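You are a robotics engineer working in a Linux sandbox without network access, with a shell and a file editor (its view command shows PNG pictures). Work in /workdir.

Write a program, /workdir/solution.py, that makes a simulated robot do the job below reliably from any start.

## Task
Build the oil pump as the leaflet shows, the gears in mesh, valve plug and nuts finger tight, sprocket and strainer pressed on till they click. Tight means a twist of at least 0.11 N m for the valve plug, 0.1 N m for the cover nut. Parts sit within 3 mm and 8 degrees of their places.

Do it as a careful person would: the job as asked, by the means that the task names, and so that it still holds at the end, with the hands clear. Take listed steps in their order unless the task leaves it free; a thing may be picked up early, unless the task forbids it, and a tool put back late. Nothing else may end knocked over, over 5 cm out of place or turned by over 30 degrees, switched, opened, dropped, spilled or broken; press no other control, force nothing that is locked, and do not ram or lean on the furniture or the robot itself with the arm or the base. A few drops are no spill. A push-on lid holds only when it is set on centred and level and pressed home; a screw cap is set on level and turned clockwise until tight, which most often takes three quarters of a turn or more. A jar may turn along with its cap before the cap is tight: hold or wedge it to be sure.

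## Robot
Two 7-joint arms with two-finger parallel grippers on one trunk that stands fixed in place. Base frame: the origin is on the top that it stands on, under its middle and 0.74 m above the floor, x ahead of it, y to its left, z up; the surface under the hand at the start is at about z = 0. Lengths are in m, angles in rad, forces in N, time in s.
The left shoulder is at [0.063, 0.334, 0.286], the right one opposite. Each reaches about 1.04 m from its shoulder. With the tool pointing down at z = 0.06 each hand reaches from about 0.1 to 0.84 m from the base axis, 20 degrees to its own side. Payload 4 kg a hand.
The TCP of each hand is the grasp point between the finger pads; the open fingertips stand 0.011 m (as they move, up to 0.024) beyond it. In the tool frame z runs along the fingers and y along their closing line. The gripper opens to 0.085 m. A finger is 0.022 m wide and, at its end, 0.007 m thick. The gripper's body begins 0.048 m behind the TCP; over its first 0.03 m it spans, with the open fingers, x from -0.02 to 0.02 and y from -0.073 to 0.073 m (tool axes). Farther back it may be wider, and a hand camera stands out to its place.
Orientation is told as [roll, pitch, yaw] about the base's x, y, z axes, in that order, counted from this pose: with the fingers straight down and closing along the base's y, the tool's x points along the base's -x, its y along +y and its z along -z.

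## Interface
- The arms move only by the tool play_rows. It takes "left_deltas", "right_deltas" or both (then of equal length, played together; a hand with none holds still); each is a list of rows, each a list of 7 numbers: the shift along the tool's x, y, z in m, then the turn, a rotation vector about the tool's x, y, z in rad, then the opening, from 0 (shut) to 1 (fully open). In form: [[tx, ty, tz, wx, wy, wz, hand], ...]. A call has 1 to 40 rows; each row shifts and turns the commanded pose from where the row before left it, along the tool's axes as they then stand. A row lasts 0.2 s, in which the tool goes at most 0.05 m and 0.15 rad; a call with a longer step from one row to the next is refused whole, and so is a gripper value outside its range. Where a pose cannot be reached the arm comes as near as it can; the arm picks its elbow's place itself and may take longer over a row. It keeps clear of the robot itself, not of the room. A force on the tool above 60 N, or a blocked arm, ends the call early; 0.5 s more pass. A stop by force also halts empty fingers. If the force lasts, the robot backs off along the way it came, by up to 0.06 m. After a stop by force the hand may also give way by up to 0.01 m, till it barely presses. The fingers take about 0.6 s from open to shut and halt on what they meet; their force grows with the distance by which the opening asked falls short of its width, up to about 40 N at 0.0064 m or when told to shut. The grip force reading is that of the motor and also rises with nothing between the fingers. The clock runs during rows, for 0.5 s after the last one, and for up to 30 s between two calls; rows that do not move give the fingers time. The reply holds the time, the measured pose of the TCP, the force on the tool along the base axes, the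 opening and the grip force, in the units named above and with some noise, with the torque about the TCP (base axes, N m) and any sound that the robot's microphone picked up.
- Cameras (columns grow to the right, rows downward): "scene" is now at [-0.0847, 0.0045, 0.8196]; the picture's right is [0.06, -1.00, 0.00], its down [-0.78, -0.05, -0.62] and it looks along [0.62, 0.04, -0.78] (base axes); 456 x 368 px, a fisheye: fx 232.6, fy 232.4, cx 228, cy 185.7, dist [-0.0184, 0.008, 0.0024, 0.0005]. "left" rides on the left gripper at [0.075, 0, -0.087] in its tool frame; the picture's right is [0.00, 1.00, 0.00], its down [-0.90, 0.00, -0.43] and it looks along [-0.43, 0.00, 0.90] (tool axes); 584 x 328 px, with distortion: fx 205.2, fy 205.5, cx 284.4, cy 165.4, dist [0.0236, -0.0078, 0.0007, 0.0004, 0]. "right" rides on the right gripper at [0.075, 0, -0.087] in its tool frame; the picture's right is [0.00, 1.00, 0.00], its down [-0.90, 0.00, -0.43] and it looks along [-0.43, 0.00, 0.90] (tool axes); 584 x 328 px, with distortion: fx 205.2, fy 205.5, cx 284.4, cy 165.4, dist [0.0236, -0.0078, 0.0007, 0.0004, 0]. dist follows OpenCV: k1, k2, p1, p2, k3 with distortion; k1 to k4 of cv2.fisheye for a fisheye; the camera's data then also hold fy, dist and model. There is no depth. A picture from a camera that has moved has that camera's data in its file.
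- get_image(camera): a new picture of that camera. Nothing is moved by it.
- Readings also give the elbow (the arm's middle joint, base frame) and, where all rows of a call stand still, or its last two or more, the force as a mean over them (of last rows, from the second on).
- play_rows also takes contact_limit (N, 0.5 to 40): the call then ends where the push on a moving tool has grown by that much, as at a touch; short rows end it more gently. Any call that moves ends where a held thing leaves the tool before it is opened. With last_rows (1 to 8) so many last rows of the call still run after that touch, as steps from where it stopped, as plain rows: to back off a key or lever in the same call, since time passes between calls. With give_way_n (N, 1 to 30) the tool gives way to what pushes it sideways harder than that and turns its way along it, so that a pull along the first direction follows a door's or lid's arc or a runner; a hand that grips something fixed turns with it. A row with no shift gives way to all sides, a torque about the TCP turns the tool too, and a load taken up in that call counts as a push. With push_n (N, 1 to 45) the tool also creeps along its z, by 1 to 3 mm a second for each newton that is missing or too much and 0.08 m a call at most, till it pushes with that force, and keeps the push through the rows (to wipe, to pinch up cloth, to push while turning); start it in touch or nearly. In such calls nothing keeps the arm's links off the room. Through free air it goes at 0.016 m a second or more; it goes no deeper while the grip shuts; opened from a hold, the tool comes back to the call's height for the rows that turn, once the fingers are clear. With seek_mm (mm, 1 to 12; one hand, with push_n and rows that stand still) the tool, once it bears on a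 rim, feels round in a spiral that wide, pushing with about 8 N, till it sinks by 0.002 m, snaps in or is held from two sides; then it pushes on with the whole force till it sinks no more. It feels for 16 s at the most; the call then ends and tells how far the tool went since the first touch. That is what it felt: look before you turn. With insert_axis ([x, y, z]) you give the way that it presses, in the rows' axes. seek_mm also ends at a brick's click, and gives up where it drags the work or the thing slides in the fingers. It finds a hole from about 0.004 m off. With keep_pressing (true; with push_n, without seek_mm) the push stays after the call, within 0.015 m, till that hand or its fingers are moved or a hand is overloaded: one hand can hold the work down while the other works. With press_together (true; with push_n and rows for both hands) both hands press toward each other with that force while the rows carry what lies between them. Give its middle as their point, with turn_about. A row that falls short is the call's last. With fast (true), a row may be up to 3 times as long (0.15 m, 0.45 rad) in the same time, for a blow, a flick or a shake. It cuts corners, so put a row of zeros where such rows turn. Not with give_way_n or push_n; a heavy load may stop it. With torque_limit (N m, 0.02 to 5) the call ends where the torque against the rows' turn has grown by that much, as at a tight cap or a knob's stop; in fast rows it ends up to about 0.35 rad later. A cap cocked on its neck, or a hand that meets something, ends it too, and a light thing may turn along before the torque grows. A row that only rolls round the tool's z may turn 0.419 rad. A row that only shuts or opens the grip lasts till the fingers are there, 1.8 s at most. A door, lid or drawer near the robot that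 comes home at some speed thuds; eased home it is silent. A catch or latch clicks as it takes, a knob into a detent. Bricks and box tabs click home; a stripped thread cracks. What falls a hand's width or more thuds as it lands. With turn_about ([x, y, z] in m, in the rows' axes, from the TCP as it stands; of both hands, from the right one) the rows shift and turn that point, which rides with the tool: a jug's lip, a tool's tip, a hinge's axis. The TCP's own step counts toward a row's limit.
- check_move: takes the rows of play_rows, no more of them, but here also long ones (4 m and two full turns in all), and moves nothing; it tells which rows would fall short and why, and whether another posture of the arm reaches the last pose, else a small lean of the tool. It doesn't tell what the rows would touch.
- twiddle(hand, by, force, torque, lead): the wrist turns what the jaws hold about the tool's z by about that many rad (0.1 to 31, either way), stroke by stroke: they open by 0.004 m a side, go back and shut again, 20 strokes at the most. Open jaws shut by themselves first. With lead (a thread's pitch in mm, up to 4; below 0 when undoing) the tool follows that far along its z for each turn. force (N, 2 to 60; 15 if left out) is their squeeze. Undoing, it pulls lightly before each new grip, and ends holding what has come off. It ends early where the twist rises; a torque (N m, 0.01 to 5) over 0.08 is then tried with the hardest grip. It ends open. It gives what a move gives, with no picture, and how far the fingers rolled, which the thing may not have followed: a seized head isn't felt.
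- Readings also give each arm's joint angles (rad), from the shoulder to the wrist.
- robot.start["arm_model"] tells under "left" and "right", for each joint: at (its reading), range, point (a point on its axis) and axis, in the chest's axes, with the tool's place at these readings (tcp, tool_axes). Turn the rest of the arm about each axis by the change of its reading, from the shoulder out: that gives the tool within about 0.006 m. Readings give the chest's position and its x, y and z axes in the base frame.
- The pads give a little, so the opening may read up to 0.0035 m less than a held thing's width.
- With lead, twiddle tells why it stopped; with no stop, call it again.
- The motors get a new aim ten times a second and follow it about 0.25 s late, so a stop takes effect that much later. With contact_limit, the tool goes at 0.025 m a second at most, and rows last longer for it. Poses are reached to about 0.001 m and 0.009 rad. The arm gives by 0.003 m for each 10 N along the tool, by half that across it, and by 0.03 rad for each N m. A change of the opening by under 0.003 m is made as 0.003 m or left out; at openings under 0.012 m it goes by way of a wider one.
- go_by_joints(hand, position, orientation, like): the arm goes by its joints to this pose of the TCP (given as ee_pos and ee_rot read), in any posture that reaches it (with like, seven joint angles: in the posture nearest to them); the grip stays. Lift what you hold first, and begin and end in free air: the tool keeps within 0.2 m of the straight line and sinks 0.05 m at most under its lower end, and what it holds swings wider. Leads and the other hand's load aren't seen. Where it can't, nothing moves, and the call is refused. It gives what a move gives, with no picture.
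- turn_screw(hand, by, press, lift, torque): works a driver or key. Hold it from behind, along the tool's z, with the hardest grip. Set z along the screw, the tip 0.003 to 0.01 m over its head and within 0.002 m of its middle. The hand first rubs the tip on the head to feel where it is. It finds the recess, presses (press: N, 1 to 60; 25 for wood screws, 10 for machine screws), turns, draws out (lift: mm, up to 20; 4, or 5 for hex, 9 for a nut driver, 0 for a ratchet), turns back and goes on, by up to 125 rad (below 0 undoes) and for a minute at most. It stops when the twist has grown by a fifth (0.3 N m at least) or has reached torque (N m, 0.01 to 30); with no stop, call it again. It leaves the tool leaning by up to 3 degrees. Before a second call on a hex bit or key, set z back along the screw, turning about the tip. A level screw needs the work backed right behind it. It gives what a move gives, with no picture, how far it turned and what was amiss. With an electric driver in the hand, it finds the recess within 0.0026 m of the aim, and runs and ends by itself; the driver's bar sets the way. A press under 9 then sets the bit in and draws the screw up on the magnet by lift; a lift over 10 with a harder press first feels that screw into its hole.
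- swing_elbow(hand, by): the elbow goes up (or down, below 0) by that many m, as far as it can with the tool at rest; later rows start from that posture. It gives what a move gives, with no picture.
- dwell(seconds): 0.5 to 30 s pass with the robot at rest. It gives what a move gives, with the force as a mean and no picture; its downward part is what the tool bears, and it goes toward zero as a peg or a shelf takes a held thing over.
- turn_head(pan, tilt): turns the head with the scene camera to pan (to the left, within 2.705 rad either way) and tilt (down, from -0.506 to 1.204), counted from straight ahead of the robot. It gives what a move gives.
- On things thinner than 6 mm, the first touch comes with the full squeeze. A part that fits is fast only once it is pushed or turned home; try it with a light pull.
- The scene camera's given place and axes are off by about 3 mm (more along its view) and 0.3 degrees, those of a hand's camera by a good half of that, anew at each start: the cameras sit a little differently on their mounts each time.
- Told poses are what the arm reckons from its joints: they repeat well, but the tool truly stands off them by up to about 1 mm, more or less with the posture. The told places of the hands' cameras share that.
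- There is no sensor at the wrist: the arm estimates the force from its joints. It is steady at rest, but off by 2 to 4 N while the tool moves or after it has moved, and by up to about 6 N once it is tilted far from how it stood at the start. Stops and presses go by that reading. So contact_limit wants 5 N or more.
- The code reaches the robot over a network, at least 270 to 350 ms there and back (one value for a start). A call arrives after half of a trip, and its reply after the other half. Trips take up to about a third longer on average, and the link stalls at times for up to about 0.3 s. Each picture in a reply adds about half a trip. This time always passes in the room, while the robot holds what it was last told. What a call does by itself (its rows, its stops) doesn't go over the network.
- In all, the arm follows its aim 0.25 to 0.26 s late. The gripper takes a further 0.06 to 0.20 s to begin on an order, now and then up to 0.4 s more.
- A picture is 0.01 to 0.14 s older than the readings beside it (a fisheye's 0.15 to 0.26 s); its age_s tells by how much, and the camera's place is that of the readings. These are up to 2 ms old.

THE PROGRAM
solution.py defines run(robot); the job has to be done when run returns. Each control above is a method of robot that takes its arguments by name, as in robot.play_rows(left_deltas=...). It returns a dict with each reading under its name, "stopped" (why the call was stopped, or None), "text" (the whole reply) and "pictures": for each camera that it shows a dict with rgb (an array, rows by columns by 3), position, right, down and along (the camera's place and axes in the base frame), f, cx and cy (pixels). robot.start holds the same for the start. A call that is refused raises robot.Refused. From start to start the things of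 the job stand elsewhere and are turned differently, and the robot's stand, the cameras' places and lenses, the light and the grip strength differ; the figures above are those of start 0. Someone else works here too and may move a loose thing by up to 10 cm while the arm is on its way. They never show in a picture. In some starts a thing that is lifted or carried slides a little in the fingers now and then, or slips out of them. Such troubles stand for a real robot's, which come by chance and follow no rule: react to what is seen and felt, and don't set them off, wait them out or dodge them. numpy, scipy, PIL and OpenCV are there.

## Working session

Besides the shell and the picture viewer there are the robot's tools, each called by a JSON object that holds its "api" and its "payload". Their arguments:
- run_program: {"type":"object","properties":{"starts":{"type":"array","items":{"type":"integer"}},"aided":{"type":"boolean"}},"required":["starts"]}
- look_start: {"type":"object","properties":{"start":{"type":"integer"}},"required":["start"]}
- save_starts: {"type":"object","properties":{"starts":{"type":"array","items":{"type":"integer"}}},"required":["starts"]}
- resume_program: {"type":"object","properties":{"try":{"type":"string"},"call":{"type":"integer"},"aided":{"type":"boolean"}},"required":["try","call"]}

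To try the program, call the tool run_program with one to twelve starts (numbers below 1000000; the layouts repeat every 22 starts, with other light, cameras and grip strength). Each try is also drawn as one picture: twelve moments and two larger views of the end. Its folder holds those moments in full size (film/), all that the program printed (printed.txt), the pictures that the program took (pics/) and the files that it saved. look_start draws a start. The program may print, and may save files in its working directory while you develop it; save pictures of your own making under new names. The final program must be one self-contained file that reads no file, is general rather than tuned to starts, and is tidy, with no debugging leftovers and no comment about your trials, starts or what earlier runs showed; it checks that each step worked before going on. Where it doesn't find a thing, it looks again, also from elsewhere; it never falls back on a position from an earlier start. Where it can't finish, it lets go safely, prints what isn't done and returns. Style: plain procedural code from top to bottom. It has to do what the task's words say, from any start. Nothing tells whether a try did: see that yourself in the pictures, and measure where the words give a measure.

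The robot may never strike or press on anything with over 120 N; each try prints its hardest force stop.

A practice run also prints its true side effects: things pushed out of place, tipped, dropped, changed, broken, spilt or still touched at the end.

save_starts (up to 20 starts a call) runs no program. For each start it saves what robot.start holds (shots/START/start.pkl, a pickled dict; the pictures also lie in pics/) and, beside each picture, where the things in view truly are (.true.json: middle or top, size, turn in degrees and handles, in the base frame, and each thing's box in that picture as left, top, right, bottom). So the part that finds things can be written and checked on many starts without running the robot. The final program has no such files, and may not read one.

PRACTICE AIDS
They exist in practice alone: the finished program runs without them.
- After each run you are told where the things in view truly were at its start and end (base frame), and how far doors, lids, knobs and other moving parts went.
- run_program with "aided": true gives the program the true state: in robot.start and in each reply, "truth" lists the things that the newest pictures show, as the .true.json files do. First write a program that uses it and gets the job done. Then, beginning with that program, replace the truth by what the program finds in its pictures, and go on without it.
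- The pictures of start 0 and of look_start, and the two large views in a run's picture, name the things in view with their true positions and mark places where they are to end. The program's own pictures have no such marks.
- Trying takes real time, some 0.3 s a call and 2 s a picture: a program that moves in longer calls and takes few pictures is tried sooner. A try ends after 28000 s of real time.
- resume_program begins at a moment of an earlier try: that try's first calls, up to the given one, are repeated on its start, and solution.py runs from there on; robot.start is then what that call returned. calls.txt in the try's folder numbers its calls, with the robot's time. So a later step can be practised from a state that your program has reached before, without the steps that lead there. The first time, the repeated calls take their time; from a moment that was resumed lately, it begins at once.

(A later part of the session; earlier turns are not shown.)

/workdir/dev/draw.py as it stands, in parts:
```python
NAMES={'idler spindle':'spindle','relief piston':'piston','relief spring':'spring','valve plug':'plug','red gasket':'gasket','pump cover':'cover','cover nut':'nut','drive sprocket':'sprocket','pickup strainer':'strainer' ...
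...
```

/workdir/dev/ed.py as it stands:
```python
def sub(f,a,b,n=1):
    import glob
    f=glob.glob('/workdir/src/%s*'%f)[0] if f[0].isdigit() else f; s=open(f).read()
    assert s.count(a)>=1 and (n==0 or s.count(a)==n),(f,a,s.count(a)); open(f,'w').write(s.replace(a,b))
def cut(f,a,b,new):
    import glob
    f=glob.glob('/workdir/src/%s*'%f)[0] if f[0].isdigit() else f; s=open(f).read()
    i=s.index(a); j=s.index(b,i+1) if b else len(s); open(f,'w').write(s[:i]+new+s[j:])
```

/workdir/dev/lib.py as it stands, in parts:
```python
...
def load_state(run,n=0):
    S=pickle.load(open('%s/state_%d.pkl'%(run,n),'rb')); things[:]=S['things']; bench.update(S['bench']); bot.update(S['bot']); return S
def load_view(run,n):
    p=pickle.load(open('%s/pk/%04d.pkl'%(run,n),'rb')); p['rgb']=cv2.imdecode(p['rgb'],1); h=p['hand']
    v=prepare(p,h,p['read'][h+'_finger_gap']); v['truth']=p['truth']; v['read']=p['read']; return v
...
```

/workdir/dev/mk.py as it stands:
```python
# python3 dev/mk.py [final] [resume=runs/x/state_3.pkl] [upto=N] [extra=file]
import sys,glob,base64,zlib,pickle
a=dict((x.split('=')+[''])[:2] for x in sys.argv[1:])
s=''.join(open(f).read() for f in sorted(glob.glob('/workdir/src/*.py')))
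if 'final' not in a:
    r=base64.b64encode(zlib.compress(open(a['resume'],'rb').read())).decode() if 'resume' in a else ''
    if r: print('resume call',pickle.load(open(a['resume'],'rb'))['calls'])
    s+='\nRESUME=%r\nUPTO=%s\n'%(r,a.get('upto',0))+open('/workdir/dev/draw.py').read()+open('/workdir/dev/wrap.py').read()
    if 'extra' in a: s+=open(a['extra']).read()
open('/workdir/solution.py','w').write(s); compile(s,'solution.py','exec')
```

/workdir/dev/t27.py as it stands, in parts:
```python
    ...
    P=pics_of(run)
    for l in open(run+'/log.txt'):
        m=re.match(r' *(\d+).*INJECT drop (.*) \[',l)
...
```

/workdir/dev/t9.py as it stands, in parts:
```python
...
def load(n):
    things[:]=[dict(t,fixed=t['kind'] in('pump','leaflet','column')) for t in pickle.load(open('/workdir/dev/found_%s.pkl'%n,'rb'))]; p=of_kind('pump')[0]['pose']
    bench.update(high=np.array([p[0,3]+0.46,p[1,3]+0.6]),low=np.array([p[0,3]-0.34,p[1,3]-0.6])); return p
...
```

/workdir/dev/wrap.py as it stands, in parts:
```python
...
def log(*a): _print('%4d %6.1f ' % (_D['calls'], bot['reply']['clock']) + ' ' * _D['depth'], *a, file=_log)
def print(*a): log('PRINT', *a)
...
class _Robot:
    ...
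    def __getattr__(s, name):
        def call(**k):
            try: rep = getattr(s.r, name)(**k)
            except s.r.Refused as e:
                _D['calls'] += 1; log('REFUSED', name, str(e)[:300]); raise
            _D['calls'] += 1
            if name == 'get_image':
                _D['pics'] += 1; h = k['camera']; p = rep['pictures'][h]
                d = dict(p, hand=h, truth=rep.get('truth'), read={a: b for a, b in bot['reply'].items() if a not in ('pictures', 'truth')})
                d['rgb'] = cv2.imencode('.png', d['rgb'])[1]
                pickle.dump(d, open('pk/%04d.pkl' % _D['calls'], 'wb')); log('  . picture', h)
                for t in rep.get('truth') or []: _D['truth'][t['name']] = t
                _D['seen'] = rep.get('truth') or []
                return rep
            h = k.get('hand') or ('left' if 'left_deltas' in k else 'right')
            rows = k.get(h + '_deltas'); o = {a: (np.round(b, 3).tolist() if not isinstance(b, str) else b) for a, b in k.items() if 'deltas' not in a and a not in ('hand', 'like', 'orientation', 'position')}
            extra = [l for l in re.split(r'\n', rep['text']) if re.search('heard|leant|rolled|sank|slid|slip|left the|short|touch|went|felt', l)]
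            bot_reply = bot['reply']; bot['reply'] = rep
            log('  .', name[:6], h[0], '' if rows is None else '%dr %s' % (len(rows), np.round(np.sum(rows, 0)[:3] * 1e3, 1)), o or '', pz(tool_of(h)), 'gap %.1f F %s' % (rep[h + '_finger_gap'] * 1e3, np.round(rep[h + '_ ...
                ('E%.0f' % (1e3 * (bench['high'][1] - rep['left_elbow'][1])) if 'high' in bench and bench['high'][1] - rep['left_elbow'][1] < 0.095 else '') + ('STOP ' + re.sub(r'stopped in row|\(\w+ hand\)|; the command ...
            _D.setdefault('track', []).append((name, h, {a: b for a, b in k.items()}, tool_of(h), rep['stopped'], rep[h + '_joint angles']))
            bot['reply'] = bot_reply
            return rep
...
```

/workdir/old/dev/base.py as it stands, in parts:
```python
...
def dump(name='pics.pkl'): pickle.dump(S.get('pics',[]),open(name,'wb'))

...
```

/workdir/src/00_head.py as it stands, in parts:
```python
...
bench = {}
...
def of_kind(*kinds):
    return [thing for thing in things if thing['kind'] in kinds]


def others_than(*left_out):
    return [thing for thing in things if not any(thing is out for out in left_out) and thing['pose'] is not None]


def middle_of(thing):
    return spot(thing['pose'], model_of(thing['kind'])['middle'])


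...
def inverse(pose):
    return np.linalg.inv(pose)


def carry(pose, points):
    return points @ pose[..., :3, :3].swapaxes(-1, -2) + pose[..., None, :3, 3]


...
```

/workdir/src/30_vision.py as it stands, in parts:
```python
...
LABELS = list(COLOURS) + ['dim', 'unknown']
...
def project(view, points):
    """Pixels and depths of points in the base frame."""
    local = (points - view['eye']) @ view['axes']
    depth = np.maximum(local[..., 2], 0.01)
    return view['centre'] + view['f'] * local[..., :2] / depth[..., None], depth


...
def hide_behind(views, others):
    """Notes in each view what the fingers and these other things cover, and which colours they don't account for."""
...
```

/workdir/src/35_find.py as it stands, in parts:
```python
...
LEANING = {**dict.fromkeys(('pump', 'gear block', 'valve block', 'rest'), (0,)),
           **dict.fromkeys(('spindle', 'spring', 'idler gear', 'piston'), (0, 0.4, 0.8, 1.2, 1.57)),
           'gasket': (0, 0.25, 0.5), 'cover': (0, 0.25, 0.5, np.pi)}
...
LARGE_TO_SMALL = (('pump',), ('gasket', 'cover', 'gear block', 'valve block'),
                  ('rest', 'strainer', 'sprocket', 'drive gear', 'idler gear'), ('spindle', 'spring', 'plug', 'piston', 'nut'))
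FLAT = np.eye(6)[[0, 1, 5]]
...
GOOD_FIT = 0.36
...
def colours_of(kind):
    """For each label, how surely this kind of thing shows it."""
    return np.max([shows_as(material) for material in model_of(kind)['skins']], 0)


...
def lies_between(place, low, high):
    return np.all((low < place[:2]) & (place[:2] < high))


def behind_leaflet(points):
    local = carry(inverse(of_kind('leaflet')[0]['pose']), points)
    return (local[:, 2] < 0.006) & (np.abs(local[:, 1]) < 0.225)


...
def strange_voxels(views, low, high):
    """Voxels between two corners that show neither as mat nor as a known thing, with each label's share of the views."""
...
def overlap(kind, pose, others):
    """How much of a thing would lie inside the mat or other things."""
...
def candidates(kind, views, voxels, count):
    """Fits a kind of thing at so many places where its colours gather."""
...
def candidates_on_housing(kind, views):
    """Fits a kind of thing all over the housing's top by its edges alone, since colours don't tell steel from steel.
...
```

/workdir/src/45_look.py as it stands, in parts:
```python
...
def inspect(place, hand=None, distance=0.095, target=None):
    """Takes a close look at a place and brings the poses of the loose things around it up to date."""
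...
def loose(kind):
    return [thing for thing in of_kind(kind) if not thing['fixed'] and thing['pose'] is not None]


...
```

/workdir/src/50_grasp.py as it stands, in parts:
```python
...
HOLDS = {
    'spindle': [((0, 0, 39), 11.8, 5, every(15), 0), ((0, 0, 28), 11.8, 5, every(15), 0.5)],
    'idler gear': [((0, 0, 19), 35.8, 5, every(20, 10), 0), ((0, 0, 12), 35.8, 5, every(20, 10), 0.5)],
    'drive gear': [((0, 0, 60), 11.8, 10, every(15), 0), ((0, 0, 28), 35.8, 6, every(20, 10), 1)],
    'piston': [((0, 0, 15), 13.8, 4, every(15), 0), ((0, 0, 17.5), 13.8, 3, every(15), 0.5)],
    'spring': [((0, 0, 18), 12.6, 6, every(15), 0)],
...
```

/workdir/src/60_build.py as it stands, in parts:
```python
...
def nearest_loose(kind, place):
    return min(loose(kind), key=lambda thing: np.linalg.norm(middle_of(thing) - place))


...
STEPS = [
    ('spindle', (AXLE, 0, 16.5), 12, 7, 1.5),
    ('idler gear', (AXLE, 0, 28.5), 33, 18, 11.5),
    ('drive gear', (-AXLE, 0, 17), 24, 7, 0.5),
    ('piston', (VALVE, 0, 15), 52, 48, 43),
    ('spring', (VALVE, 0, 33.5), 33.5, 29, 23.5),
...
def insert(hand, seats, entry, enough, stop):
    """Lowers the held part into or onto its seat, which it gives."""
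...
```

View /workdir/dev/v.png

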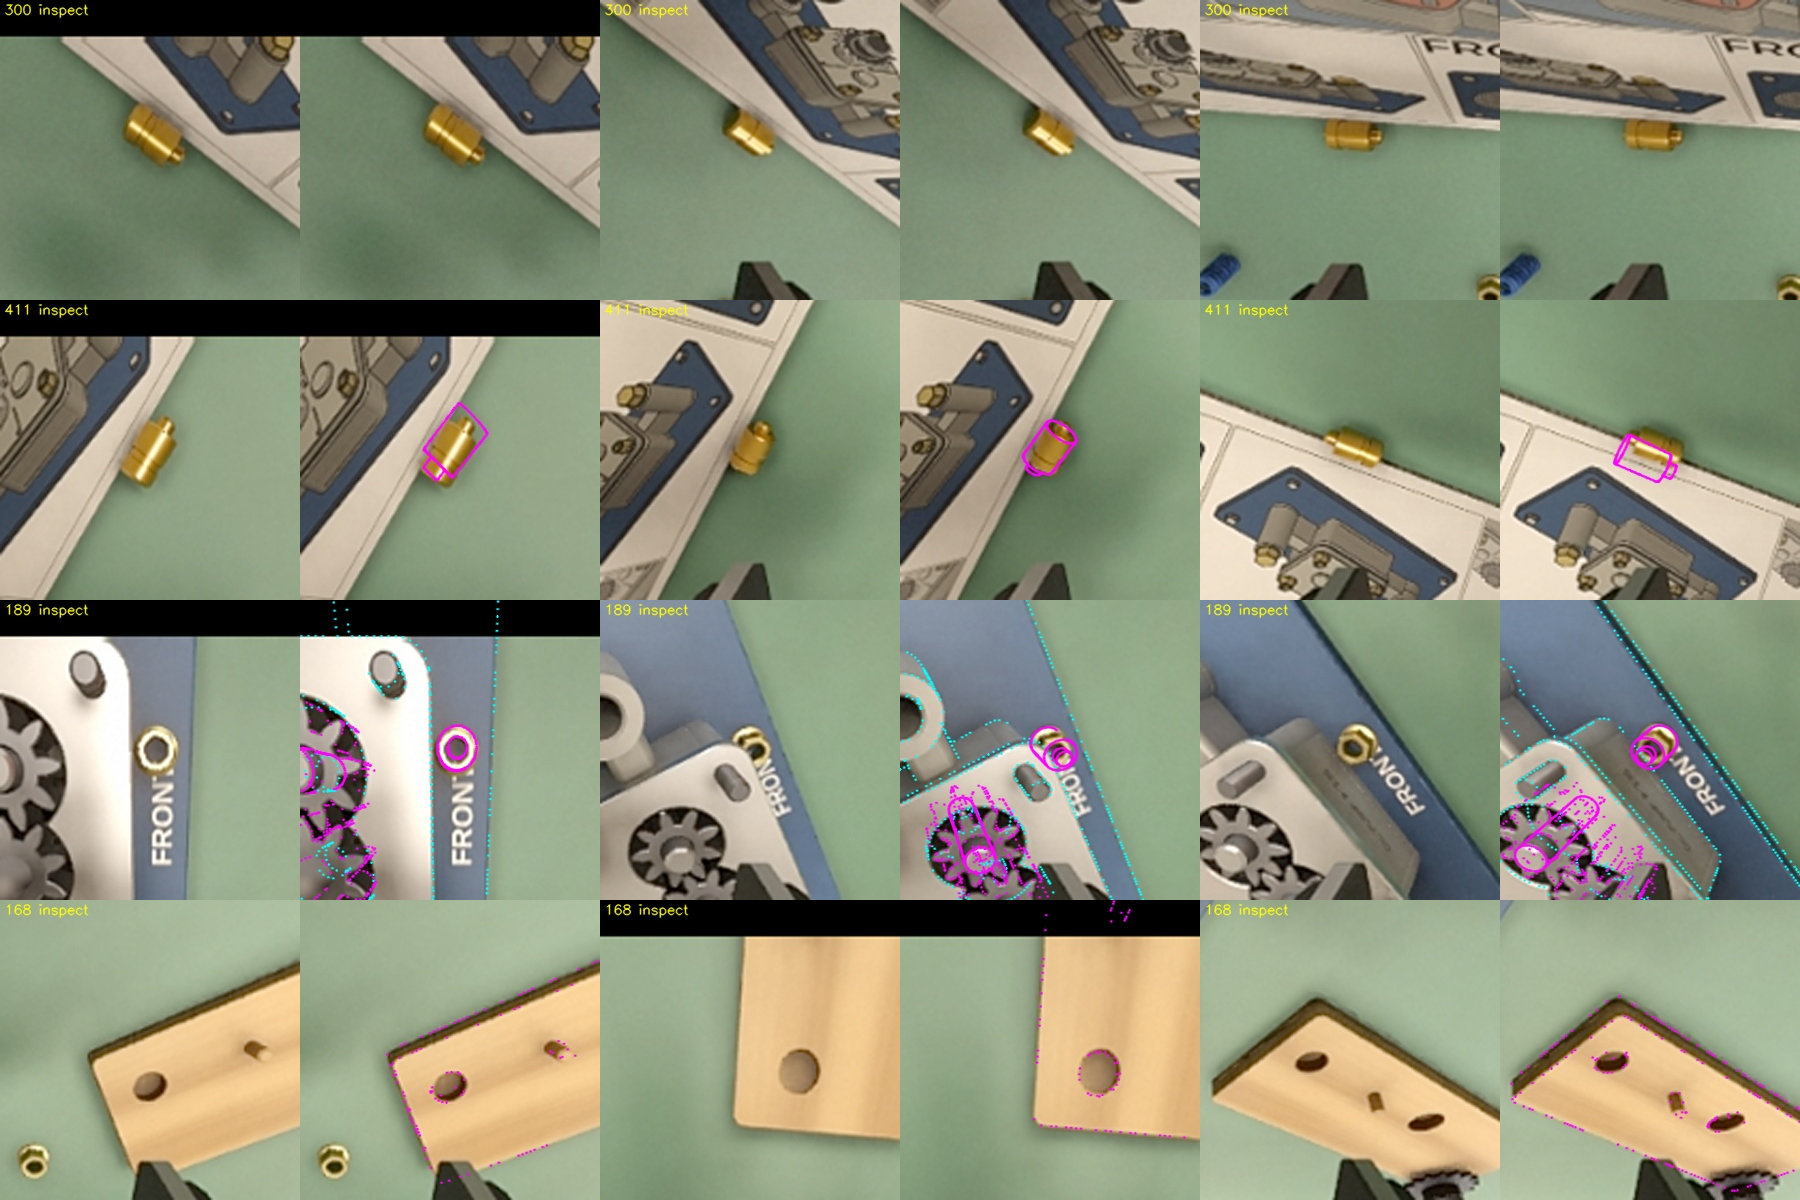

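```bash
cd /workdir && cp -r src /tmp/src_bak_030 && cat > /tmp/e1.py <<'EOF'
import sys
sys.path.insert(0,'/workdir/dev')
from ed import sub,cut
sub('35',"""def behind_leaflet(points):
    local = carry(inverse(of_kind('leaflet')[0]['pose']), points)
    return (local[:, 2] < 0.006) & (np.abs(local[:, 1]) < 0.225)
""","""def behind_leaflet(points, margin):
    local = carry(inverse(of_kind('leaflet')[0]['pose']), points)
    return (local[:, 2] < margin) & (np.abs(local[:, 1]) < 0.215 + margin)
""")
sub('35',"~behind_leaflet(points) &","~behind_leaflet(points, 0.006) &")
sub('35',"| behind_leaflet(points)","| behind_leaflet(points, -0.005)")
cut('35',"def find(kinds,","def find_leaflet",'''def clashes(guess, others):
    """Whether a guess takes up the room of other things, or swallows a part that fits better."""
    better = [other for other in others if other['kind'] in HOLDS and other['score'] > guess['score']]
    return (overlap(guess['kind'], guess['pose'], others) > 0.2
            or any(overlap(other['kind'], other['pose'], [guess]) > 0.35 for other in better))


def find(kinds, views, low, high, guesses=(), enough=0.21):
    """Gives poses to missing things of these kinds that the views show between two corners, the surest first.
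    Loose parts of like colour and size compete for each place, and one that fitted poorly moves to a good one."""
    for group in LARGE_TO_SMALL:
        wanted = [thing for thing in of_kind(*group) if thing['pose'] is None and thing['kind'] in kinds]
        if not wanted:
            continue
        rivals = [thing for thing in of_kind(*group) if thing['kind'] in HOLDS and not thing['fixed'] and thing['pose'] is not None
                  and any(colours_of(thing['kind']) @ colours_of(missing['kind']) > 0.5 for missing in wanted)]
        hide_behind(views, others_than())
        voxels = strange_voxels(views, np.maximum(low, bench['low']), np.minimum(high, bench['high']))
        count = int((2 * len(wanted) + 3) * np.clip(np.prod(np.subtract(high, low)) / 0.1, 0.6, 1))
        found, spare = [guess for guess in guesses if guess['kind'] in group], []
        for kind in dict.fromkeys(thing['kind'] for thing in wanted + rivals):
            found += candidates(kind, views, voxels, count)
        for thing in wanted:
            if 'in_hand' in thing and colours_of(thing['kind'])[LABELS.index('grey')]:
                found += [guess for guess in candidates_on_housing(thing['kind'], views) if lies_between(middle_of(guess), low, high)]
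        for guess in sorted(found, key=trust_in, reverse=True):
            if guess['score'] > enough and not clashes(guess, others_than() + spare):
                takers = [thing for thing in wanted + rivals if thing['kind'] == guess['kind']]
                thing = min(takers, key=lambda taker: 0 if taker['pose'] is None else taker['score'])
                if thing['pose'] is None or thing['score'] < GOOD_FIT < guess['score'] - 0.1:
                    thing.update(guess)
                elif guess['score'] > GOOD_FIT:
                    spare.append(guess)


''')
EOF
python3 /tmp/e1.py && cat dev/t22.py dev/t23.py | head -60; grep -n "score" src/45_look.py src/60_build.py | grep -v "scores" | cut -c1-170
```

```text
exec(open('/workdir/dev/lib.py').read())
run='runs/024_start16'; load_state(run)
T,G=pickle.load(open(run+'/track.pkl','rb'))
for name,h,k,tool,st in T:
    if h=='left' and abs(tool[0,3]-0.198)<0.002 and abs(tool[1,3]-0.021)<0.005:
        q,sp=joints_for(h,tool); e,w,_=arm_at(h,q); print(name,pz(tool),q,sp,'elbow',e,'wrist',w,'room',link_room(h,q),arm_spare(h,tool)[1],k.get('like'))
print(bench)
# deviation stats from pictures
rows=[]
for run in sorted(glob.glob('runs/02[234]*')):
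    for n in pics_of(run):
        p=pickle.load(open('%s/pk/%04d.pkl'%(run,n),'rb'))
        if p['hand']!='left': continue
        r=p['read']; tool=tool_from(r,'left'); q,sp=joints_for('left',tool); e=arm_at('left',q)[0]
        rows.append((np.array(r['left_elbow'])[1]-e[1],np.linalg.norm(np.array(r['left_elbow'])-e),*q,*r['left_joint angles'],*tool[:3,3],n,int(run.split('start')[1])))
rows=np.array(rows); pickle.dump(rows,open('dev/elbow.pkl','wb'))
print(len(rows),np.percentile(rows[:,0],[1,10,50,90,99,100]))
np.set_printoptions(precision=2)
for r in rows[np.argsort(-rows[:,1])[:25]]: print('%.3f %.3f'%tuple(r[:2]),r[2:9],r[9:16],r[16:19],r[19:].astype(int))
exec(open('/workdir/dev/lib.py').read())
import os
done=set()
for run in sorted(glob.glob('/workdir/runs/0[12]*'),reverse=True):
    st=run.split('start')[1]
    if st in done or not os.path.exists(run+'/state_0.pkl') or not os.path.exists(run+'/pk/0007.pkl'): continue
    done.add(st)
    S=load_state(run); L=of_kind('leaflet')[0]; old=L['pose']; bot['mount']={h:np.zeros(6) for h in HANDS}
    V=[load_view(run,n) for n in pics_of(run)[1:13]]
    tr=[t for v in V for t in v['truth'] or [] if t['name']=='leaflet'][0]
    t=time.time(); find_leaflet(L,V)
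    e=lambda p:np.round((p[:2,3]+0.022*unit(p[:2,0])-tr['centre'][:2])*1e3,1)
    print(st,'old',e(old),'new',e(L['pose']),'%.2f'%L['score'],'yaw %.1f'%(np.degrees(np.arctan2(L['pose'][1,0],L['pose'][0,0]))-tr['yaw']-90),'%.1fs'%(time.time()-t))
src/45_look.py:139:        if thing is target or guess['score'] < 0.55 * min(thing['score'], 0.5):
src/45_look.py:141:        elif thing['kind'] in HOLDS and guess['score'] > thing['score']:
src/45_look.py:156:    guess = dict(kind=thing['kind'], pose=thing['pose'], score=max(thing['score'] * 0.85 ** misses, 0.22))
src/45_look.py:157:    if guess['score'] > GOOD_FIT or doubts_on(guess):
src/45_look.py:190:            if thing['pose'] is not None and thing['score'] < 0.45 and not doubts_on(thing):
src/45_look.py:195:            poor.append(dict(kind=kind, pose=thing['pose'], score=trust_in(thing)))
src/60_build.py:12:    moved, score = fit_poses(model, [view], thing['pose'][None], (3, 2, 1.5, 1), 400, FLAT)
src/60_build.py:13:    gone = score[0] < 0.4 * min(thing['score'], 0.5) or np.linalg.norm(spot(moved[0], model['middle']) - middle_of(thing)) > 0.003
```

```bash
cd /workdir && cat > dev/t28.py <<'EOF'
# replays the first close look of each step and compares with the truth
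exec(open('/workdir/dev/lib.py').read())
import re,os
def replay(run,kinds):
    L=open(run+'/log.txt').read().split('\n')
    for done in range(14):
        if not os.path.exists('%s/state_%d.pkl'%(run,done)) or STEPS[done][0] not in kinds: continue
        S=load_state(run,done); kind=STEPS[done][0]
        i=next((k for k,l in enumerate(L) if l and l.split()[0].isdigit() and int(l.split()[0])>=S['calls'] and '> inspect' in l),None)
        j=next(k for k in range(i,len(L)) if '< inspect' in L[k])
        pics=[int(l.split()[0]) for l in L[i:j] if '. picture' in l]
        place=np.array(re.search(r'\[(.*?)\]',L[i]).group(1).split(),float)
        if not loose(kind): continue
        V=[load_view(run,n) for n in pics]
        globals()['look']=lambda *a,**k: V
        th=nearest_loose(kind,place); before={id(t):(None if t['pose'] is None else t['pose'].copy(),t.get('score')) for t in things}
        t0=time.time(); inspect(place,None,target=th); dt=time.time()-t0
        tr=[np.array(x['centre']) for v in V for x in v['truth'] or [] if NAMES.get(x['name'],x['name'])==kind]
        got=nearest_loose(kind,place) if loose(kind) else None
        err=min([np.linalg.norm(c-middle_of(got)) for c in tr],default=-1)*1e3 if got else 999
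        moved=[(t['kind'],'%.2f>%.2f'%(before[id(t)][1] or 0,t['score'])) for t in things if t is not th and t['pose'] is not None and (before[id(t)][0] is None or np.linalg.norm((before[id(t)][0]-t['pose'])[:3,3])>0.01)]
        if err>2.5 or moved or '-v' in sys.argv: print(run[-12:],done,kind,'err %.1f s%.2f'%(err,got['score'] if got else 0),moved,'%.1fs'%dt,flush=True)
        N[0]+=1
N=[0]
for run in sorted(glob.glob(sys.argv[1])): replay(run,('piston','plug','nut','spindle','idler gear','drive gear','sprocket','strainer','cover'))
print(N)
EOF
(timeout 560 python3 dev/t28.py 'runs/030_*' > /tmp/a.txt 2>&1 &  timeout 560 python3 dev/t28.py 'runs/02[79]_*' > /tmp/b.txt 2>&1; wait); cat /tmp/a.txt /tmp/b.txt
```

```text
030_start125 8 nut err 0.6 s0.65 [('sprocket', '0.00>0.36')] 1.8s
[88]
027_start114 8 nut err 0.4 s0.64 [('rest', '0.00>0.62')] 2.1s
029_start121 9 nut err 0.4 s0.68 [('nut', '0.71>0.68')] 1.1s
029_start121 10 nut err 0.5 s0.60 [('nut', '0.65>0.63')] 1.2s
[133]
```

```bash
cd /workdir && sed -n 148,156p runs/030_start129/calls.txt; python3 - <<'EOF'
import pickle,numpy as np
S=pickle.load(open('/workdir/runs/030_start129/state_3.pkl','rb'))
S['calls']=152
p=[t for t in S['things'] if t['kind']=='piston'][0]
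p.update(pose=None,last=np.array([0.299,-0.2311,0]),in_hand=np.eye(4))
S['bot']['opening']['left']=0.0; S['bot']['asked']['left']=None
print(S['bot']['parked'],S['bot']['held'])
pickle.dump(S,open('/tmp/s129.pkl','wb'))
EOF
python3 dev/mk.py resume=/tmp/s129.pkl upto=6
```

```text
148 314.8 s play_rows
149 315.2 s get_image
150 317.1 s play_rows
151 318.7 s play_rows
152 320.9 s go_by_joints
153 322.6 s play_rows
154 324.5 s play_rows
155 324.8 s get_image
156 328.1 s go_by_joints
{'left': False, 'right': True} {'left': None, 'right': None}
resume call 152
```

{"api": "resume_program", "payload": {"try": "030_start129", "call": 152, "aided": true}}

```text
start 129: the program ran to its end; ended at 1419 s after 506 calls; force stops 0; side effects: none; picture: runs/031_start129/film.png
truly, at the start (base frame, m): idler gear middle [0.451, -0.035, 0.012], turned 134.0 degrees; drive gear middle [0.34, 0.162, 0.037], turned -138.0 degrees; relief piston middle [0.385, -0.07, 0.012], turned 121.0 degrees; relief spring middle [0.439, -0.096, 0.012], turned 22.0 degrees; red gasket middle [0.358, 0.023, 0.017], turned -97.0 degrees; pump cover middle [0.451, -0.451, 0.021], turned -1.0 degrees; valve plug middle [0.423, -0.28, 0.011], turned 137.0 degrees; cover nut middle [0.296, -0.538, 0.005], turned -21.0 degrees; cover nut middle [0.398, -0.226, 0.005], turned 158.0 degrees; pickup strainer middle [0.131, 0.006, 0.016], turned -55.0 degrees; leaflet middle [0.617, -0.151, 0.133], turned -94.0 degrees; gasket rest middle [0.358, 0.023, 0.008], turned -97.0 degrees; cover rest middle [0.442, -0.398, 0.008], turned -84.0 degrees; valve block middle [0.202, -0.449, 0.012], turned -94.0 degrees; gear block middle [0.257, 0.103, 0.008], turned -90.0 degrees
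truly, at the end (base frame, m): idler spindle middle [0.287, -0.178, 0.039], turned -135.0 degrees; idler gear middle [0.287, -0.178, 0.04], turned 104.0 degrees; drive gear middle [0.287, -0.146, 0.054], turned -164.0 degrees; relief piston middle [0.287, -0.244, 0.026], turned -14.0 degrees; relief spring middle [0.287, -0.244, 0.045], turned -3.0 degrees; red gasket middle [0.358, 0.023, 0.017], turned -97.0 degrees; pump cover middle [0.451, -0.451, 0.021], turned -1.0 degrees; cover nut middle [0.239, -0.185, 0.015], turned 104.0 degrees; cover nut middle [0.207, -0.299, 0.005], turned -71.0 degrees; pickup strainer middle [0.131, 0.006, 0.016], turned -55.0 degrees
clock 1419 cpu 94 calls 658 placed 6 setbacks 0 Stopped: upto. Not done: gasket, cover, nut, nut, nut, nut, sprocket, strainer.
```

```bash
cd /workdir && grep -v "\. go_by\|\. play_r\|\. picture\|near \(pump\|spindle\|idler\|drive\)\|< look\|< inspect" runs/031_start129/log.txt | cut -c1-190 | head -120
```

```text
 152  320.9  PRINT The spindle is in place.
 152  320.9  PRINT The idler gear is in place.
 152  320.9  PRINT The drive gear is in place.
 152  320.9  > fit_part piston (82.0000, 0, 15) 0.0520 0.0480 0.0430
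 152  320.9   > hunt piston
 152  320.9    > inspect [ 0.299  -0.2311  0.    ]
 159  331.4        missing []
 159  331.4    > inspect [ 0.2432 -0.3747  0.018 ]
 167  349.3        near valve block(202.4 -449.8 0.0 t0.0 y85.7) s0.67  true-est [-0.4  0.8  0. ] tilt 0/0
 167  349.3        missing ['piston']
 167  349.3    > inspect [ 0.2879 -0.1623  0.055 ]
 180  377.2        near nut(240.1 -185.2 10.4 t0.0 y-3.9) s0.58  true-est [-1.1  0.2 -0.4] tilt 0/0
 180  377.2        missing []
 180  377.2    > inspect [ 0.4154 -0.235   0.0115]
 189  391.2        near plug(423.8 -280.5 -0.5 t0.0 y15.9) s0.74  true-est [-0.8  0.5  0.6] tilt 0/0
 189  391.2        near nut(423.4 -236.7 0.0 t0.0 y55.1) s0.70  true-est [-0.4 -0.3 -0. ] tilt 0/0
 189  391.2        missing []
 189  391.2    > sweep 0.3000
 215  436.3    < sweep = <12> [1.7s]
 215  436.3    > inspect [ 0.2416 -0.3539  0.0194]
 223  451.9        near valve block(202.4 -449.8 0.0 t0.0 y85.7) s0.67  true-est [-0.4  0.8  0. ] tilt 0/0
 223  451.9        missing ['piston']
 223  451.9    > sweep 0.2000
 243  495.8    < sweep = <9> [1.2s]
 243  495.8    > sweep 0.4350
 268  538.3    < sweep = <12> [1.6s]
 268  538.3    > inspect [ 0.2407 -0.4955  0.0115]
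 278  559.6        near valve block(202.4 -449.8 0.0 t0.0 y85.7) s0.67  true-est [-0.4  0.8  0. ] tilt 0/0
 278  559.6        near sprocket(169.9 -535.6 12.4 t0.0 y4.8) s0.63 
 278  559.6        missing ['piston']
 278  559.6    > inspect [ 0.238  -0.0823  0.01  ]
 288  579.2        missing ['piston']
 288  579.2    > inspect [ 0.338  -0.0824  0.01  ]
 296  592.5        near rest(338.1 24.7 0.0 t0.0 y83.2) s0.26  true-est [19.9 -1.7 -0.2] tilt 0/0
 296  592.5        near gasket(358.7 22.5 15.8 t0.5 y82.4) s0.75  true-est [-0.7  0.4  0.2] tilt 0/0
 296  592.5        missing ['piston']
 296  592.5    > inspect [ 0.2379 -0.2423  0.01  ]
 307  612.2        near nut(240.2 -185.1 9.8 t0.0 y40.0) s0.62  true-est [-1.2  0.1  0.2] tilt 0/0
 307  612.2        missing ['piston']
 307  612.2    > inspect [ 0.3379 -0.2424  0.01  ]
 316  628.9        missing ['piston']
 316  628.9    > inspect [-0.02  0.09  0.  ]
 320  640.8      REFUSED go_by_joints it found no way there; nothing moved
 322  644.4      REFUSED go_by_joints it found no way there; nothing moved
 323  644.4      REFUSED go_by_joints it found no way there; nothing moved
 325  647.9      REFUSED go_by_joints it found no way there; nothing moved
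 327  651.9      TIGHT route -0.054 (-95.0 100.0 99.0 t180.0 y90.0)
 329  658.9      TIGHT route -0.0387 (-80.0 136.2 139.0 t180.0 y60.0)
 335  670.3      TIGHT route -0.0661 (49.3 136.6 102.9 t151.4 y-210.0)
 337  671.4        missing ['piston']
 337  671.4    > inspect [-0.02 -0.09  0.  ]
 342  684.6      REFUSED go_by_joints it found no way there; nothing moved
 344  687.8      REFUSED go_by_joints it found no way there; nothing moved
 345  687.8      REFUSED go_by_joints it found no way there; nothing moved
 347  691.3      REFUSED go_by_joints it found no way there; nothing moved
 349  695.3      TIGHT route -0.054 (-95.0 -100.0 99.0 t180.0 y-90.0)
 351  702.1      TIGHT route -0.0291 (-80.0 -136.2 139.0 t180.0 y-60.0)
 357  714.5      TIGHT route -0.066 (49.3 -136.6 102.9 t151.4 y-150.0)
 359  715.6        missing ['piston']
 359  715.6    > inspect [0.04  0.422 0.   ]
 359  715.6        missing ['piston']
 359  715.6    > inspect [0.04  0.242 0.   ]
 370  738.8        missing ['piston']
 370  738.8    > inspect [ 0.04  -0.242  0.   ]
 373  752.7      TIGHT route -0.0566 (-43.3 -247.7 102.9 t151.4 y-60.0)
 377  759.8      TIGHT route -0.0412 (34.3 -158.7 102.9 t151.4 y-150.0)
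 381  771.3      TIGHT route -0.0353 (-14.3 -167.0 102.9 t151.4 y-180.0)
 383  772.4        missing ['piston']
 383  772.4    > inspect [ 0.04  -0.422  0.   ]
 385  786.2      TIGHT route -0.0408 (115.0 -458.8 102.9 t151.4 y90.0)
 392  794.9        missing ['piston']
 392  794.9    > inspect [0.258  0.1026 0.008 ]
 399  813.3        near gear block(258.0 102.6 0.0 t0.0 y90.1) s0.73  true-est [-1.   0.4 -0. ] tilt 0/0
 399  813.3        missing ['piston']
 399  813.3    > inspect [ 0.2024 -0.4498  0.012 ]
 411  838.2        near valve block(202.4 -449.8 0.0 t0.0 y85.7) s0.67  true-est [-0.4  0.8  0. ] tilt 0/0
 411  838.2        missing ['piston']
 411  838.2    > inspect [ 0.4435 -0.3992  0.0082]
 419  851.4        near rest(443.5 -399.2 0.0 t0.0 y95.6) s0.52  true-est [-1.5  1.2 -0.2] tilt 0/0
 419  851.4        near cover(450.9 -449.1 10.3 t14.2 y-1.0) s0.57  true-est [-0.2  0.7  0.3] tilt 14/14
 419  851.4        missing ['piston']
 419  851.4    > inspect [0.3381 0.0247 0.0082]
 427  864.2        near gear block(258.0 102.6 0.0 t0.0 y90.1) s0.73  true-est [-1.   0.4 -0. ] tilt 0/0
 427  864.2        near rest(338.1 24.7 0.0 t0.0 y83.2) s0.26  true-est [19.9 -1.7 -0.2] tilt 0/0
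 427  864.2        near gasket(358.3 22.8 16.5 t0.0 y82.5) s0.75  true-est [-0.3  0.2 -0.5] tilt 0/0
 427  864.2        missing ['piston']
 427  864.2    > inspect [0.3587 0.0226 0.0168]
 433  873.6        near gear block(258.0 102.6 0.0 t0.0 y90.1) s0.73  true-est [-1.   0.4 -0. ] tilt 0/0
 433  873.6        near rest(338.1 24.7 0.0 t0.0 y83.2) s0.26  true-est [19.9 -1.7 -0.2] tilt 0/0
 433  873.6        near gasket(358.3 22.7 16.9 t0.0 y82.5) s0.78  true-est [-0.3  0.3 -0.9] tilt 0/0
 433  873.6        missing ['piston']
 433  873.6    > inspect [ 0.4505 -0.451   0.0228]
 439  885.0        near rest(443.5 -399.2 0.0 t0.0 y95.6) s0.52  true-est [-1.5  1.2 -0.2] tilt 0/0
 439  885.0        near cover(450.9 -449.0 10.1 t14.3 y-1.1) s0.63  true-est [-0.1  0.6  0.5] tilt 14/14
 439  885.0        missing ['piston']
 439  885.0   < hunt = None [60.0s]
 439  885.0   > fetch piston <24>
 439  885.0    < plan_direct piston(517.8 -184.7 -1.0 t56.2 y-6.0) s0.34 <24> = None [0.2s]
 439  885.0    > inspect [ 0.5145 -0.1749  0.006 ] None
 448  899.7        near piston(513.7 -166.3 7.6 t90.5 y5.0) s0.36  true-est [-0.9  0.8 -0.5] tilt 90/91
 448  899.7        missing []
 448  899.7    < is_doubtful piston(513.7 -166.3 7.6 t90.5 y5.0) s0.36 = False [0.0s]
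 448  899.7    < load_on piston(513.7 -166.3 7.6 t90.5 y5.0) s0.36 = None [0.0s]
 448  899.7    < plan_direct piston(513.7 -166.3 7.6 t90.5 y5.0) s0.36 <24> = None [0.1s]
 448  899.7    > move_aside piston(513.7 -166.3 7.6 t90.5 y5.0) s0.36 <3>
 448  899.7     < load_on piston(513.7 -166.3 7.6 t90.5 y5.0) s0.36 = None [0.0s]
 448  899.7     < plan_shift piston(513.7 -166.3 7.6 t90.5 y5.0) s0.36 = None [0.3s]
 448  899.7     < plan_drag piston(513.7 -166.3 7.6 t90.5 y5.0) s0.36 = {} [1.6s]
 448  899.7     > drag piston(513.7 -166.3 7.6 t90.5 y5.0) s0.36 {}
 456  919.3     < drag = None [0.0s]
 456  919.3    < move_aside = None [2.0s]
 456  919.3    < plan_direct piston(491.7 -166.3 7.6 t90.5 y5.0) s0.36 <24> = None [0.1s]
 456  919.3    > inspect [ 0.4909 -0.1788  0.0075] None
 465  930.1        near piston(510.6 -166.6 7.0 t90.4 y-6.4) s0.45  true-est [-0.7  1.   0.1] tilt 90/90
 465  930.1        missing []
 465  930.1    < is_doubtful piston(510.6 -166.6 7.0 t90.4 y-6.4) s0.45 = False [0.0s]
 465  930.1    < load_on piston(510.6 -166.6 7.0 t90.4 y-6.4) s0.45 = None [0.0s]
 465  930.1    < plan_direct piston(510.6 -166.6 7.0 t90.4 y-6.4) s0.45 <24> = None [0.1s]
 465  930.1    > move_aside piston(510.6 -166.6 7.0 t90.4 y-6.4) s0.45 <3>
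 465  930.1     < load_on piston(510.6 -166.6 7.0 t90.4 y-6.4) s0.45 = None [0.0s]
```

```bash
cd /workdir && awk '$1>=448 && $1<=560' runs/031_start129/log.txt | grep -v "\. go_by\|\. picture\|near \(pump\|spindle\|idler\|drive\)\|< look\|< inspect\|missing\|load_on\|is_doubt" | cut -c1-210 | head -90
```

```text
 448  899.7        near piston(513.7 -166.3 7.6 t90.5 y5.0) s0.36  true-est [-0.9  0.8 -0.5] tilt 90/91
 448  899.7    < plan_direct piston(513.7 -166.3 7.6 t90.5 y5.0) s0.36 <24> = None [0.1s]
 448  899.7    > move_aside piston(513.7 -166.3 7.6 t90.5 y5.0) s0.36 <3>
 448  899.7     < plan_shift piston(513.7 -166.3 7.6 t90.5 y5.0) s0.36 = None [0.3s]
 448  899.7     < plan_drag piston(513.7 -166.3 7.6 t90.5 y5.0) s0.36 = {} [1.6s]
 448  899.7     > drag piston(513.7 -166.3 7.6 t90.5 y5.0) s0.36 {}
 449  905.0        . play_r r 2r [0. 0. 0.]  (430.9 -180.5 102.7 t151.4 y-60.0) gap 69.9 F [-1.3 -0.2  3.2]  
 450  906.1        . play_r r 1r [ -9.    0.  -16.6]  (430.5 -180.6 121.8 t151.5 y-60.0) gap 69.9 F [-0.7 -1.3  0.1]  
 452  911.6        . play_r r 2r [-0.   0.  42.4] {'contact_limit': 10} (476.9 -154.4 76.0 t179.9 y-135.0) gap 69.9 F [-0.2 -0.5  2.3]  
 453  914.1        . play_r r 2r [-0.  0. 42.] {'contact_limit': 7} (476.8 -154.3 33.8 t179.9 y-135.0) gap 69.9 F [-1.3 -0.8  2.8]  
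 454  915.5        . play_r r 3r [-0. -0.  6.] {'contact_limit': 5} (476.8 -154.0 29.8 t179.8 y-135.0) gap 70.5 F [-1.8 -1.1  6.3]  
 455  918.0        . play_r r 8r [-15.6 -15.6  -0. ] {'push_n': 6} (455.9 -154.3 23.8 t179.8 y-135.0) gap 69.9 F [ 0.4 -0.7  2.2]  
 456  919.3        . play_r r 2r [ -0.  -0. -40.]  (454.9 -154.3 64.0 t179.8 y-135.0) gap 69.9 F [-1.  -0.7  0.8]  
 456  919.3     < drag = None [0.0s]
 456  919.3    < move_aside = None [2.0s]
 456  919.3    < plan_direct piston(491.7 -166.3 7.6 t90.5 y5.0) s0.36 <24> = None [0.1s]
 456  919.3    > inspect [ 0.4909 -0.1788  0.0075] None
 457  920.9        . play_r r 3r [  0.2  -0.  -54.8]  (455.3 -154.4 119.4 t179.8 y-135.0) gap 69.9 F [-1.2  0.1 -0.2]  
 459  923.5        . play_r r 1r [ 0.  0. 16.]  (417.2 -220.9 102.6 t179.9 y-150.0) gap 69.9 F [-0.1 -0.5  3.2]  
 460  924.9        . play_r r 2r [ 0.  0. -0.]  (417.2 -220.9 102.9 t180.0 y-150.0) gap 85.3 F [ 0.  -0.5  3.3]  
 462  927.4        . play_r r 5r [ 75. -75.  -0.]  (444.1 -118.6 102.5 t179.8 y-150.0) gap 85.3 F [ 0.3 -2.   1.7]  
 464  930.1        . play_r r 6r [ -6. 138.   0.]  (480.8 -254.5 102.4 t179.8 y-179.9) gap 85.3 F [-1.  -1.8  0.3]  
 465  930.1        near piston(510.6 -166.6 7.0 t90.4 y-6.4) s0.45  true-est [-0.7  1.   0.1] tilt 90/90
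 465  930.1    < plan_direct piston(510.6 -166.6 7.0 t90.4 y-6.4) s0.45 <24> = None [0.1s]
 465  930.1    > move_aside piston(510.6 -166.6 7.0 t90.4 y-6.4) s0.45 <3>
 465  930.1     < plan_shift piston(510.6 -166.6 7.0 t90.4 y-6.4) s0.45 = None [0.2s]
 465  930.1     < plan_drag piston(510.6 -166.6 7.0 t90.4 y-6.4) s0.45 = {} [1.8s]
 465  930.1     > drag piston(510.6 -166.6 7.0 t90.4 y-6.4) s0.45 {}
 466  935.6        . play_r r 2r [0. 0. 0.]  (480.8 -254.0 102.4 t179.8 y-179.8) gap 69.9 F [-0.9 -1.5  0.3]  
 467  936.7        . play_r r 1r [  0.   0. -16.]  (481.4 -253.7 119.4 t179.7 y-179.8) gap 69.9 F [-0.7 -1.5  0.8]  
 469  941.6        . play_r r 2r [ 0.   0.  43.1] {'contact_limit': 10} (474.6 -154.4 74.9 t179.8 y-135.0) gap 69.9 F [ 0.4 -0.4  2.8]  
 470  944.1        . play_r r 2r [ 0. -0. 42.] {'contact_limit': 7} (474.9 -154.9 32.4 t179.8 y-135.0) gap 69.9 F [-0.8 -0.2  2.6]  
 471  945.5        . play_r r 3r [-0.  0.  6.] {'contact_limit': 5} (475.4 -154.8 29.8 t179.8 y-135.0) gap 70.5 F [-2.3 -0.5  6.1]  
 472  948.0        . play_r r 8r [-15.6 -15.6   0. ] {'push_n': 6} (453.3 -154.7 25.6 t180.0 y-135.0) gap 69.9 F [-0.2 -1.4  1.1]  
 473  949.2        . play_r r 2r [  0.   0. -40.]  (453.1 -154.3 65.8 t180.0 y-135.0) gap 69.9 F [-1.1 -0.8  0.7]  
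 473  949.2     < drag = None [0.1s]
 473  949.2    < move_aside = None [2.1s]
 473  949.2    < plan_direct piston(488.6 -166.6 7.0 t90.4 y-6.4) s0.45 <24> = None [0.1s]
 473  949.2    > inspect [ 0.4877 -0.179   0.0069] None
 474  950.8        . play_r r 3r [ -0.    0.  -52.9]  (453.5 -154.6 118.1 t179.9 y-135.0) gap 69.9 F [ 0.3 -0.6 -1.3]  
 476  953.4        . play_r r 1r [ 0.   0.  16.6]  (414.0 -221.4 101.7 t179.8 y-149.7) gap 69.9 F [-0.5 -2.7  3.3]  
 477  954.9        . play_r r 2r [ 0.  0. -0.]  (414.0 -221.5 101.9 t179.9 y-149.8) gap 85.3 F [-0.5 -2.7  3.3]  
 479  957.3        . play_r r 5r [ 75. -75.  -0.]  (440.9 -118.3 100.9 t179.8 y-149.8) gap 85.3 F [ 0.1 -1.3  2.1]  
 481  960.0        . play_r r 6r [ -6. 138.   0.]  (477.6 -254.2 102.0 t179.7 y-180.1) gap 85.3 F [-1.1 -0.8  0.9]  
 482  960.0        near piston(502.7 -167.2 7.1 t90.5 y-0.3) s0.48  true-est [-1.   0.7  0.1] tilt 90/91
 482  960.0    < plan_direct piston(502.7 -167.2 7.1 t90.5 y-0.3) s0.48 <24> = None [0.1s]
 482  960.0    > move_aside piston(502.7 -167.2 7.1 t90.5 y-0.3) s0.48 <3>
 482  960.0     < plan_shift piston(502.7 -167.2 7.1 t90.5 y-0.3) s0.48 = None [0.3s]
 482  960.0     < plan_drag piston(502.7 -167.2 7.1 t90.5 y-0.3) s0.48 = {} [2.0s]
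 482  960.0     > drag piston(502.7 -167.2 7.1 t90.5 y-0.3) s0.48 {}
 483  965.9        . play_r r 2r [0. 0. 0.]  (477.5 -254.1 101.9 t179.8 y-180.0) gap 69.9 F [-1.2 -0.6  0.9]  
 484  967.0        . play_r r 1r [  0.    0.  -16.6]  (477.7 -254.3 119.2 t179.8 y-180.0) gap 69.9 F [-1.3 -0.7 -0.4]  
 486  971.9        . play_r r 2r [ 0. -0. 43.] {'contact_limit': 10} (466.6 -155.1 75.3 t179.7 y-134.9) gap 69.9 F [-1.6 -1.   3.3]  
 487  974.4        . play_r r 2r [-0.  0. 42.] {'contact_limit': 7} (466.4 -155.0 33.4 t179.7 y-134.9) gap 69.9 F [-0.5 -1.3  2.5]  
 488  976.2        . play_r r 3r [0. 0. 6.] {'contact_limit': 5} (467.3 -155.0 29.9 t179.8 y-134.9) gap 69.9 F [-1.4 -0.3  2.6] STOP  3 : the force  
 489  978.6        . play_r r 8r [-15.5 -15.6  -0. ] {'push_n': 6} (445.3 -155.1 24.2 t179.8 y-134.9) gap 69.9 F [-0.8 -1.7  1.3]  
 490  979.9        . play_r r 2r [ -0.   0. -40.]  (445.0 -155.3 64.6 t179.8 y-134.9) gap 69.9 F [-0.9 -0.9 -1.2]  
 490  979.9     < drag = None [0.1s]
 490  979.9    < move_aside = None [2.4s]
 490  979.9    < plan_direct piston(480.7 -167.2 7.1 t90.5 y-0.3) s0.48 <24> = None [0.1s]
 490  979.9    > inspect [ 0.48   -0.1797  0.0069] None
 491  981.5        . play_r r 3r [  0.2   0.  -54.4]  (445.3 -155.3 119.0 t179.8 y-134.9) gap 69.9 F [-1.3 -1.5  0.6]  
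 493  984.2        . play_r r 1r [ 0.  -0.  16.6]  (406.3 -221.7 101.1 t179.9 y-149.9) gap 69.9 F [-0.8 -0.9  3.4]  
 494  985.6        . play_r r 2r [-0.  0.  0.]  (406.1 -221.6 102.4 t179.9 y-149.9) gap 85.3 F [ 0.1 -1.1  2.4]  
 496  988.1        . play_r r 5r [ 75. -75.  -0.]  (434.2 -119.3 101.9 t179.9 y-149.9) gap 85.3 F [-1.1 -1.6  0.7]  
 498  990.8        . play_r r 6r [ -6. 138.   0.]  (469.8 -254.9 102.2 t180.0 y-180.0) gap 85.3 F [-1.4 -0.1  1.4]  
 499  990.8        near piston(499.5 -167.1 6.9 t90.0 y-36.5) s0.48  true-est [-0.8  0.6  0.1] tilt 90/90
 499  990.8    < plan_direct piston(499.5 -167.1 6.9 t90.0 y-36.5) s0.48 <24> = None [0.1s]
 499  990.8    > move_aside piston(499.5 -167.1 6.9 t90.0 y-36.5) s0.48 <3>
 499  990.8     < plan_shift piston(499.5 -167.1 6.9 t90.0 y-36.5) s0.48 = None [0.2s]
 499  990.8     < plan_drag piston(499.5 -167.1 6.9 t90.0 y-36.5) s0.48 = {} [2.1s]
 499  990.8     > drag piston(499.5 -167.1 6.9 t90.0 y-36.5) s0.48 {}
 500  997.0        . play_r r 2r [0. 0. 0.]  (469.8 -254.6 102.1 t179.8 y-179.9) gap 45.1 F [-1.7 -0.1  1.2]  
 501  998.0        . play_r r 1r [  0.    0.  -22.3]  (470.2 -254.9 124.2 t179.8 y-179.9) gap 45.1 F [-0.9  0.   0.6]  
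 503 1003.0        . play_r r 2r [ 0.   0.  43.2] {'contact_limit': 10} (472.4 -163.6 81.2 t179.7 y-134.9) gap 45.1 F [-0.6 -0.8  2.9]  
 504 1005.6        . play_r r 2r [-0.  0. 42.] {'contact_limit': 7} (472.6 -163.8 38.7 t179.8 y-134.9) gap 45.1 F [-0.7 -0.3  2.4]  
 505 1007.3        . play_r r 3r [-0.  0.  6.] {'contact_limit': 5} (472.9 -163.6 35.4 t179.8 y-134.9) gap 45.1 F [-1.6  0.   3.9] STOP  3 : the force  
 506 1009.7        . play_r r 8r [-15.5 -15.6   0. ] {'push_n': 6} (451.5 -163.8 27.2 t179.8 y-134.9) gap 45.1 F [ 1.1 -0.1  2.4]  
 507 1011.0        . play_r r 2r [ -0.  -0. -40.]  (450.5 -163.7 67.5 t179.8 y-134.9) gap 45.1 F [-0.1 -0.9  1. ]  
 507 1011.0     < drag = None [0.1s]
 507 1011.0    < move_aside = None [2.4s]
 507 1011.0    < plan_direct piston(477.5 -167.1 6.9 t90.0 y-36.5) s0.48 <24> = None [0.1s]
 507 1011.0    > inspect [ 0.4768 -0.1796  0.0069] None
 508 1012.5        . play_r r 3r [ -0.2   0.1 -57.1]  (450.0 -164.2 124.9 t179.8 y-134.9) gap 45.1 F [-1.4 -1.4 -0.5]  
 510 1016.0        . play_r r 1r [ 0.   0.  22.3] {'contact_limit': 10} (403.4 -221.9 101.9 t179.8 y-150.0) gap 45.1 F [-0.2 -0.5  1.9]  
 511 1017.4        . play_r r 2r [0. 0. 0.]  (403.5 -221.8 102.1 t179.8 y-150.0) gap 85.3 F [-0.3 -0.6  1.8]  
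 513 1019.9        . play_r r 5r [ 75. -75.  -0.]  (430.4 -119.0 101.8 t179.6 y-150.0) gap 85.3 F [-0.3 -1.1  0.9]  
 515 1022.5        . play_r r 6r [ -6. 138.   0.]  (467.0 -254.6 102.1 t179.9 y-180.2) gap 85.3 F [-1.3  0.6  1.7]  
 516 1022.5        near piston(494.4 -167.2 7.0 t90.2 y-41.1) s0.45  true-est [-0.6  0.7  0.1] tilt 90/90
 516 1022.5    < plan_direct piston(494.4 -167.2 7.0 t90.2 y-41.1) s0.45 <24> = None [0.1s]
```

```bash
cd /workdir && cat > /tmp/lf.py <<'EOF'
exec(open('/workdir/dev/lib.py').read())
out=[]
for run,pics in (('runs/030_start129',(296,298,405,407)),):
    load_state(run); L=of_kind('leaflet')[0]['pose']
    for n in pics:
        v=load_view(run,n)
        g=np.stack(np.meshgrid(np.arange(-0.06,-0.17,-0.0005),np.arange(0.23,-0.23,-0.0005),[0.002],indexing='ij'),-1)[:,:,0]
        uv=project(v,carry(L,g.reshape(-1,3)))[0].reshape(g.shape[:2]+(2,)).astype(np.float32)
        im=cv2.remap(v['rgb'],uv[...,0],uv[...,1],cv2.INTER_LINEAR)
        pal=np.uint8([[0,120,0],[200,200,200],[30,30,30],[60,60,160],[0,0,255],[200,130,60],[255,230,0],[255,0,0],[0,60,0],[255,0,255]])
        lab=pal[cv2.remap(v['labels'],uv[...,0],uv[...,1],cv2.INTER_NEAREST)]
        row=np.hstack([im,lab]); 
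        for x in (-0.1485,-0.1185): row[int((-0.06-x)/0.0005),::4]=(255,0,255)
        out.append(row)
cv2.imwrite('dev/v.png',np.vstack(out)[...,::-1])
EOF
python3 /tmp/lf.py
```

```text
(no output)
```

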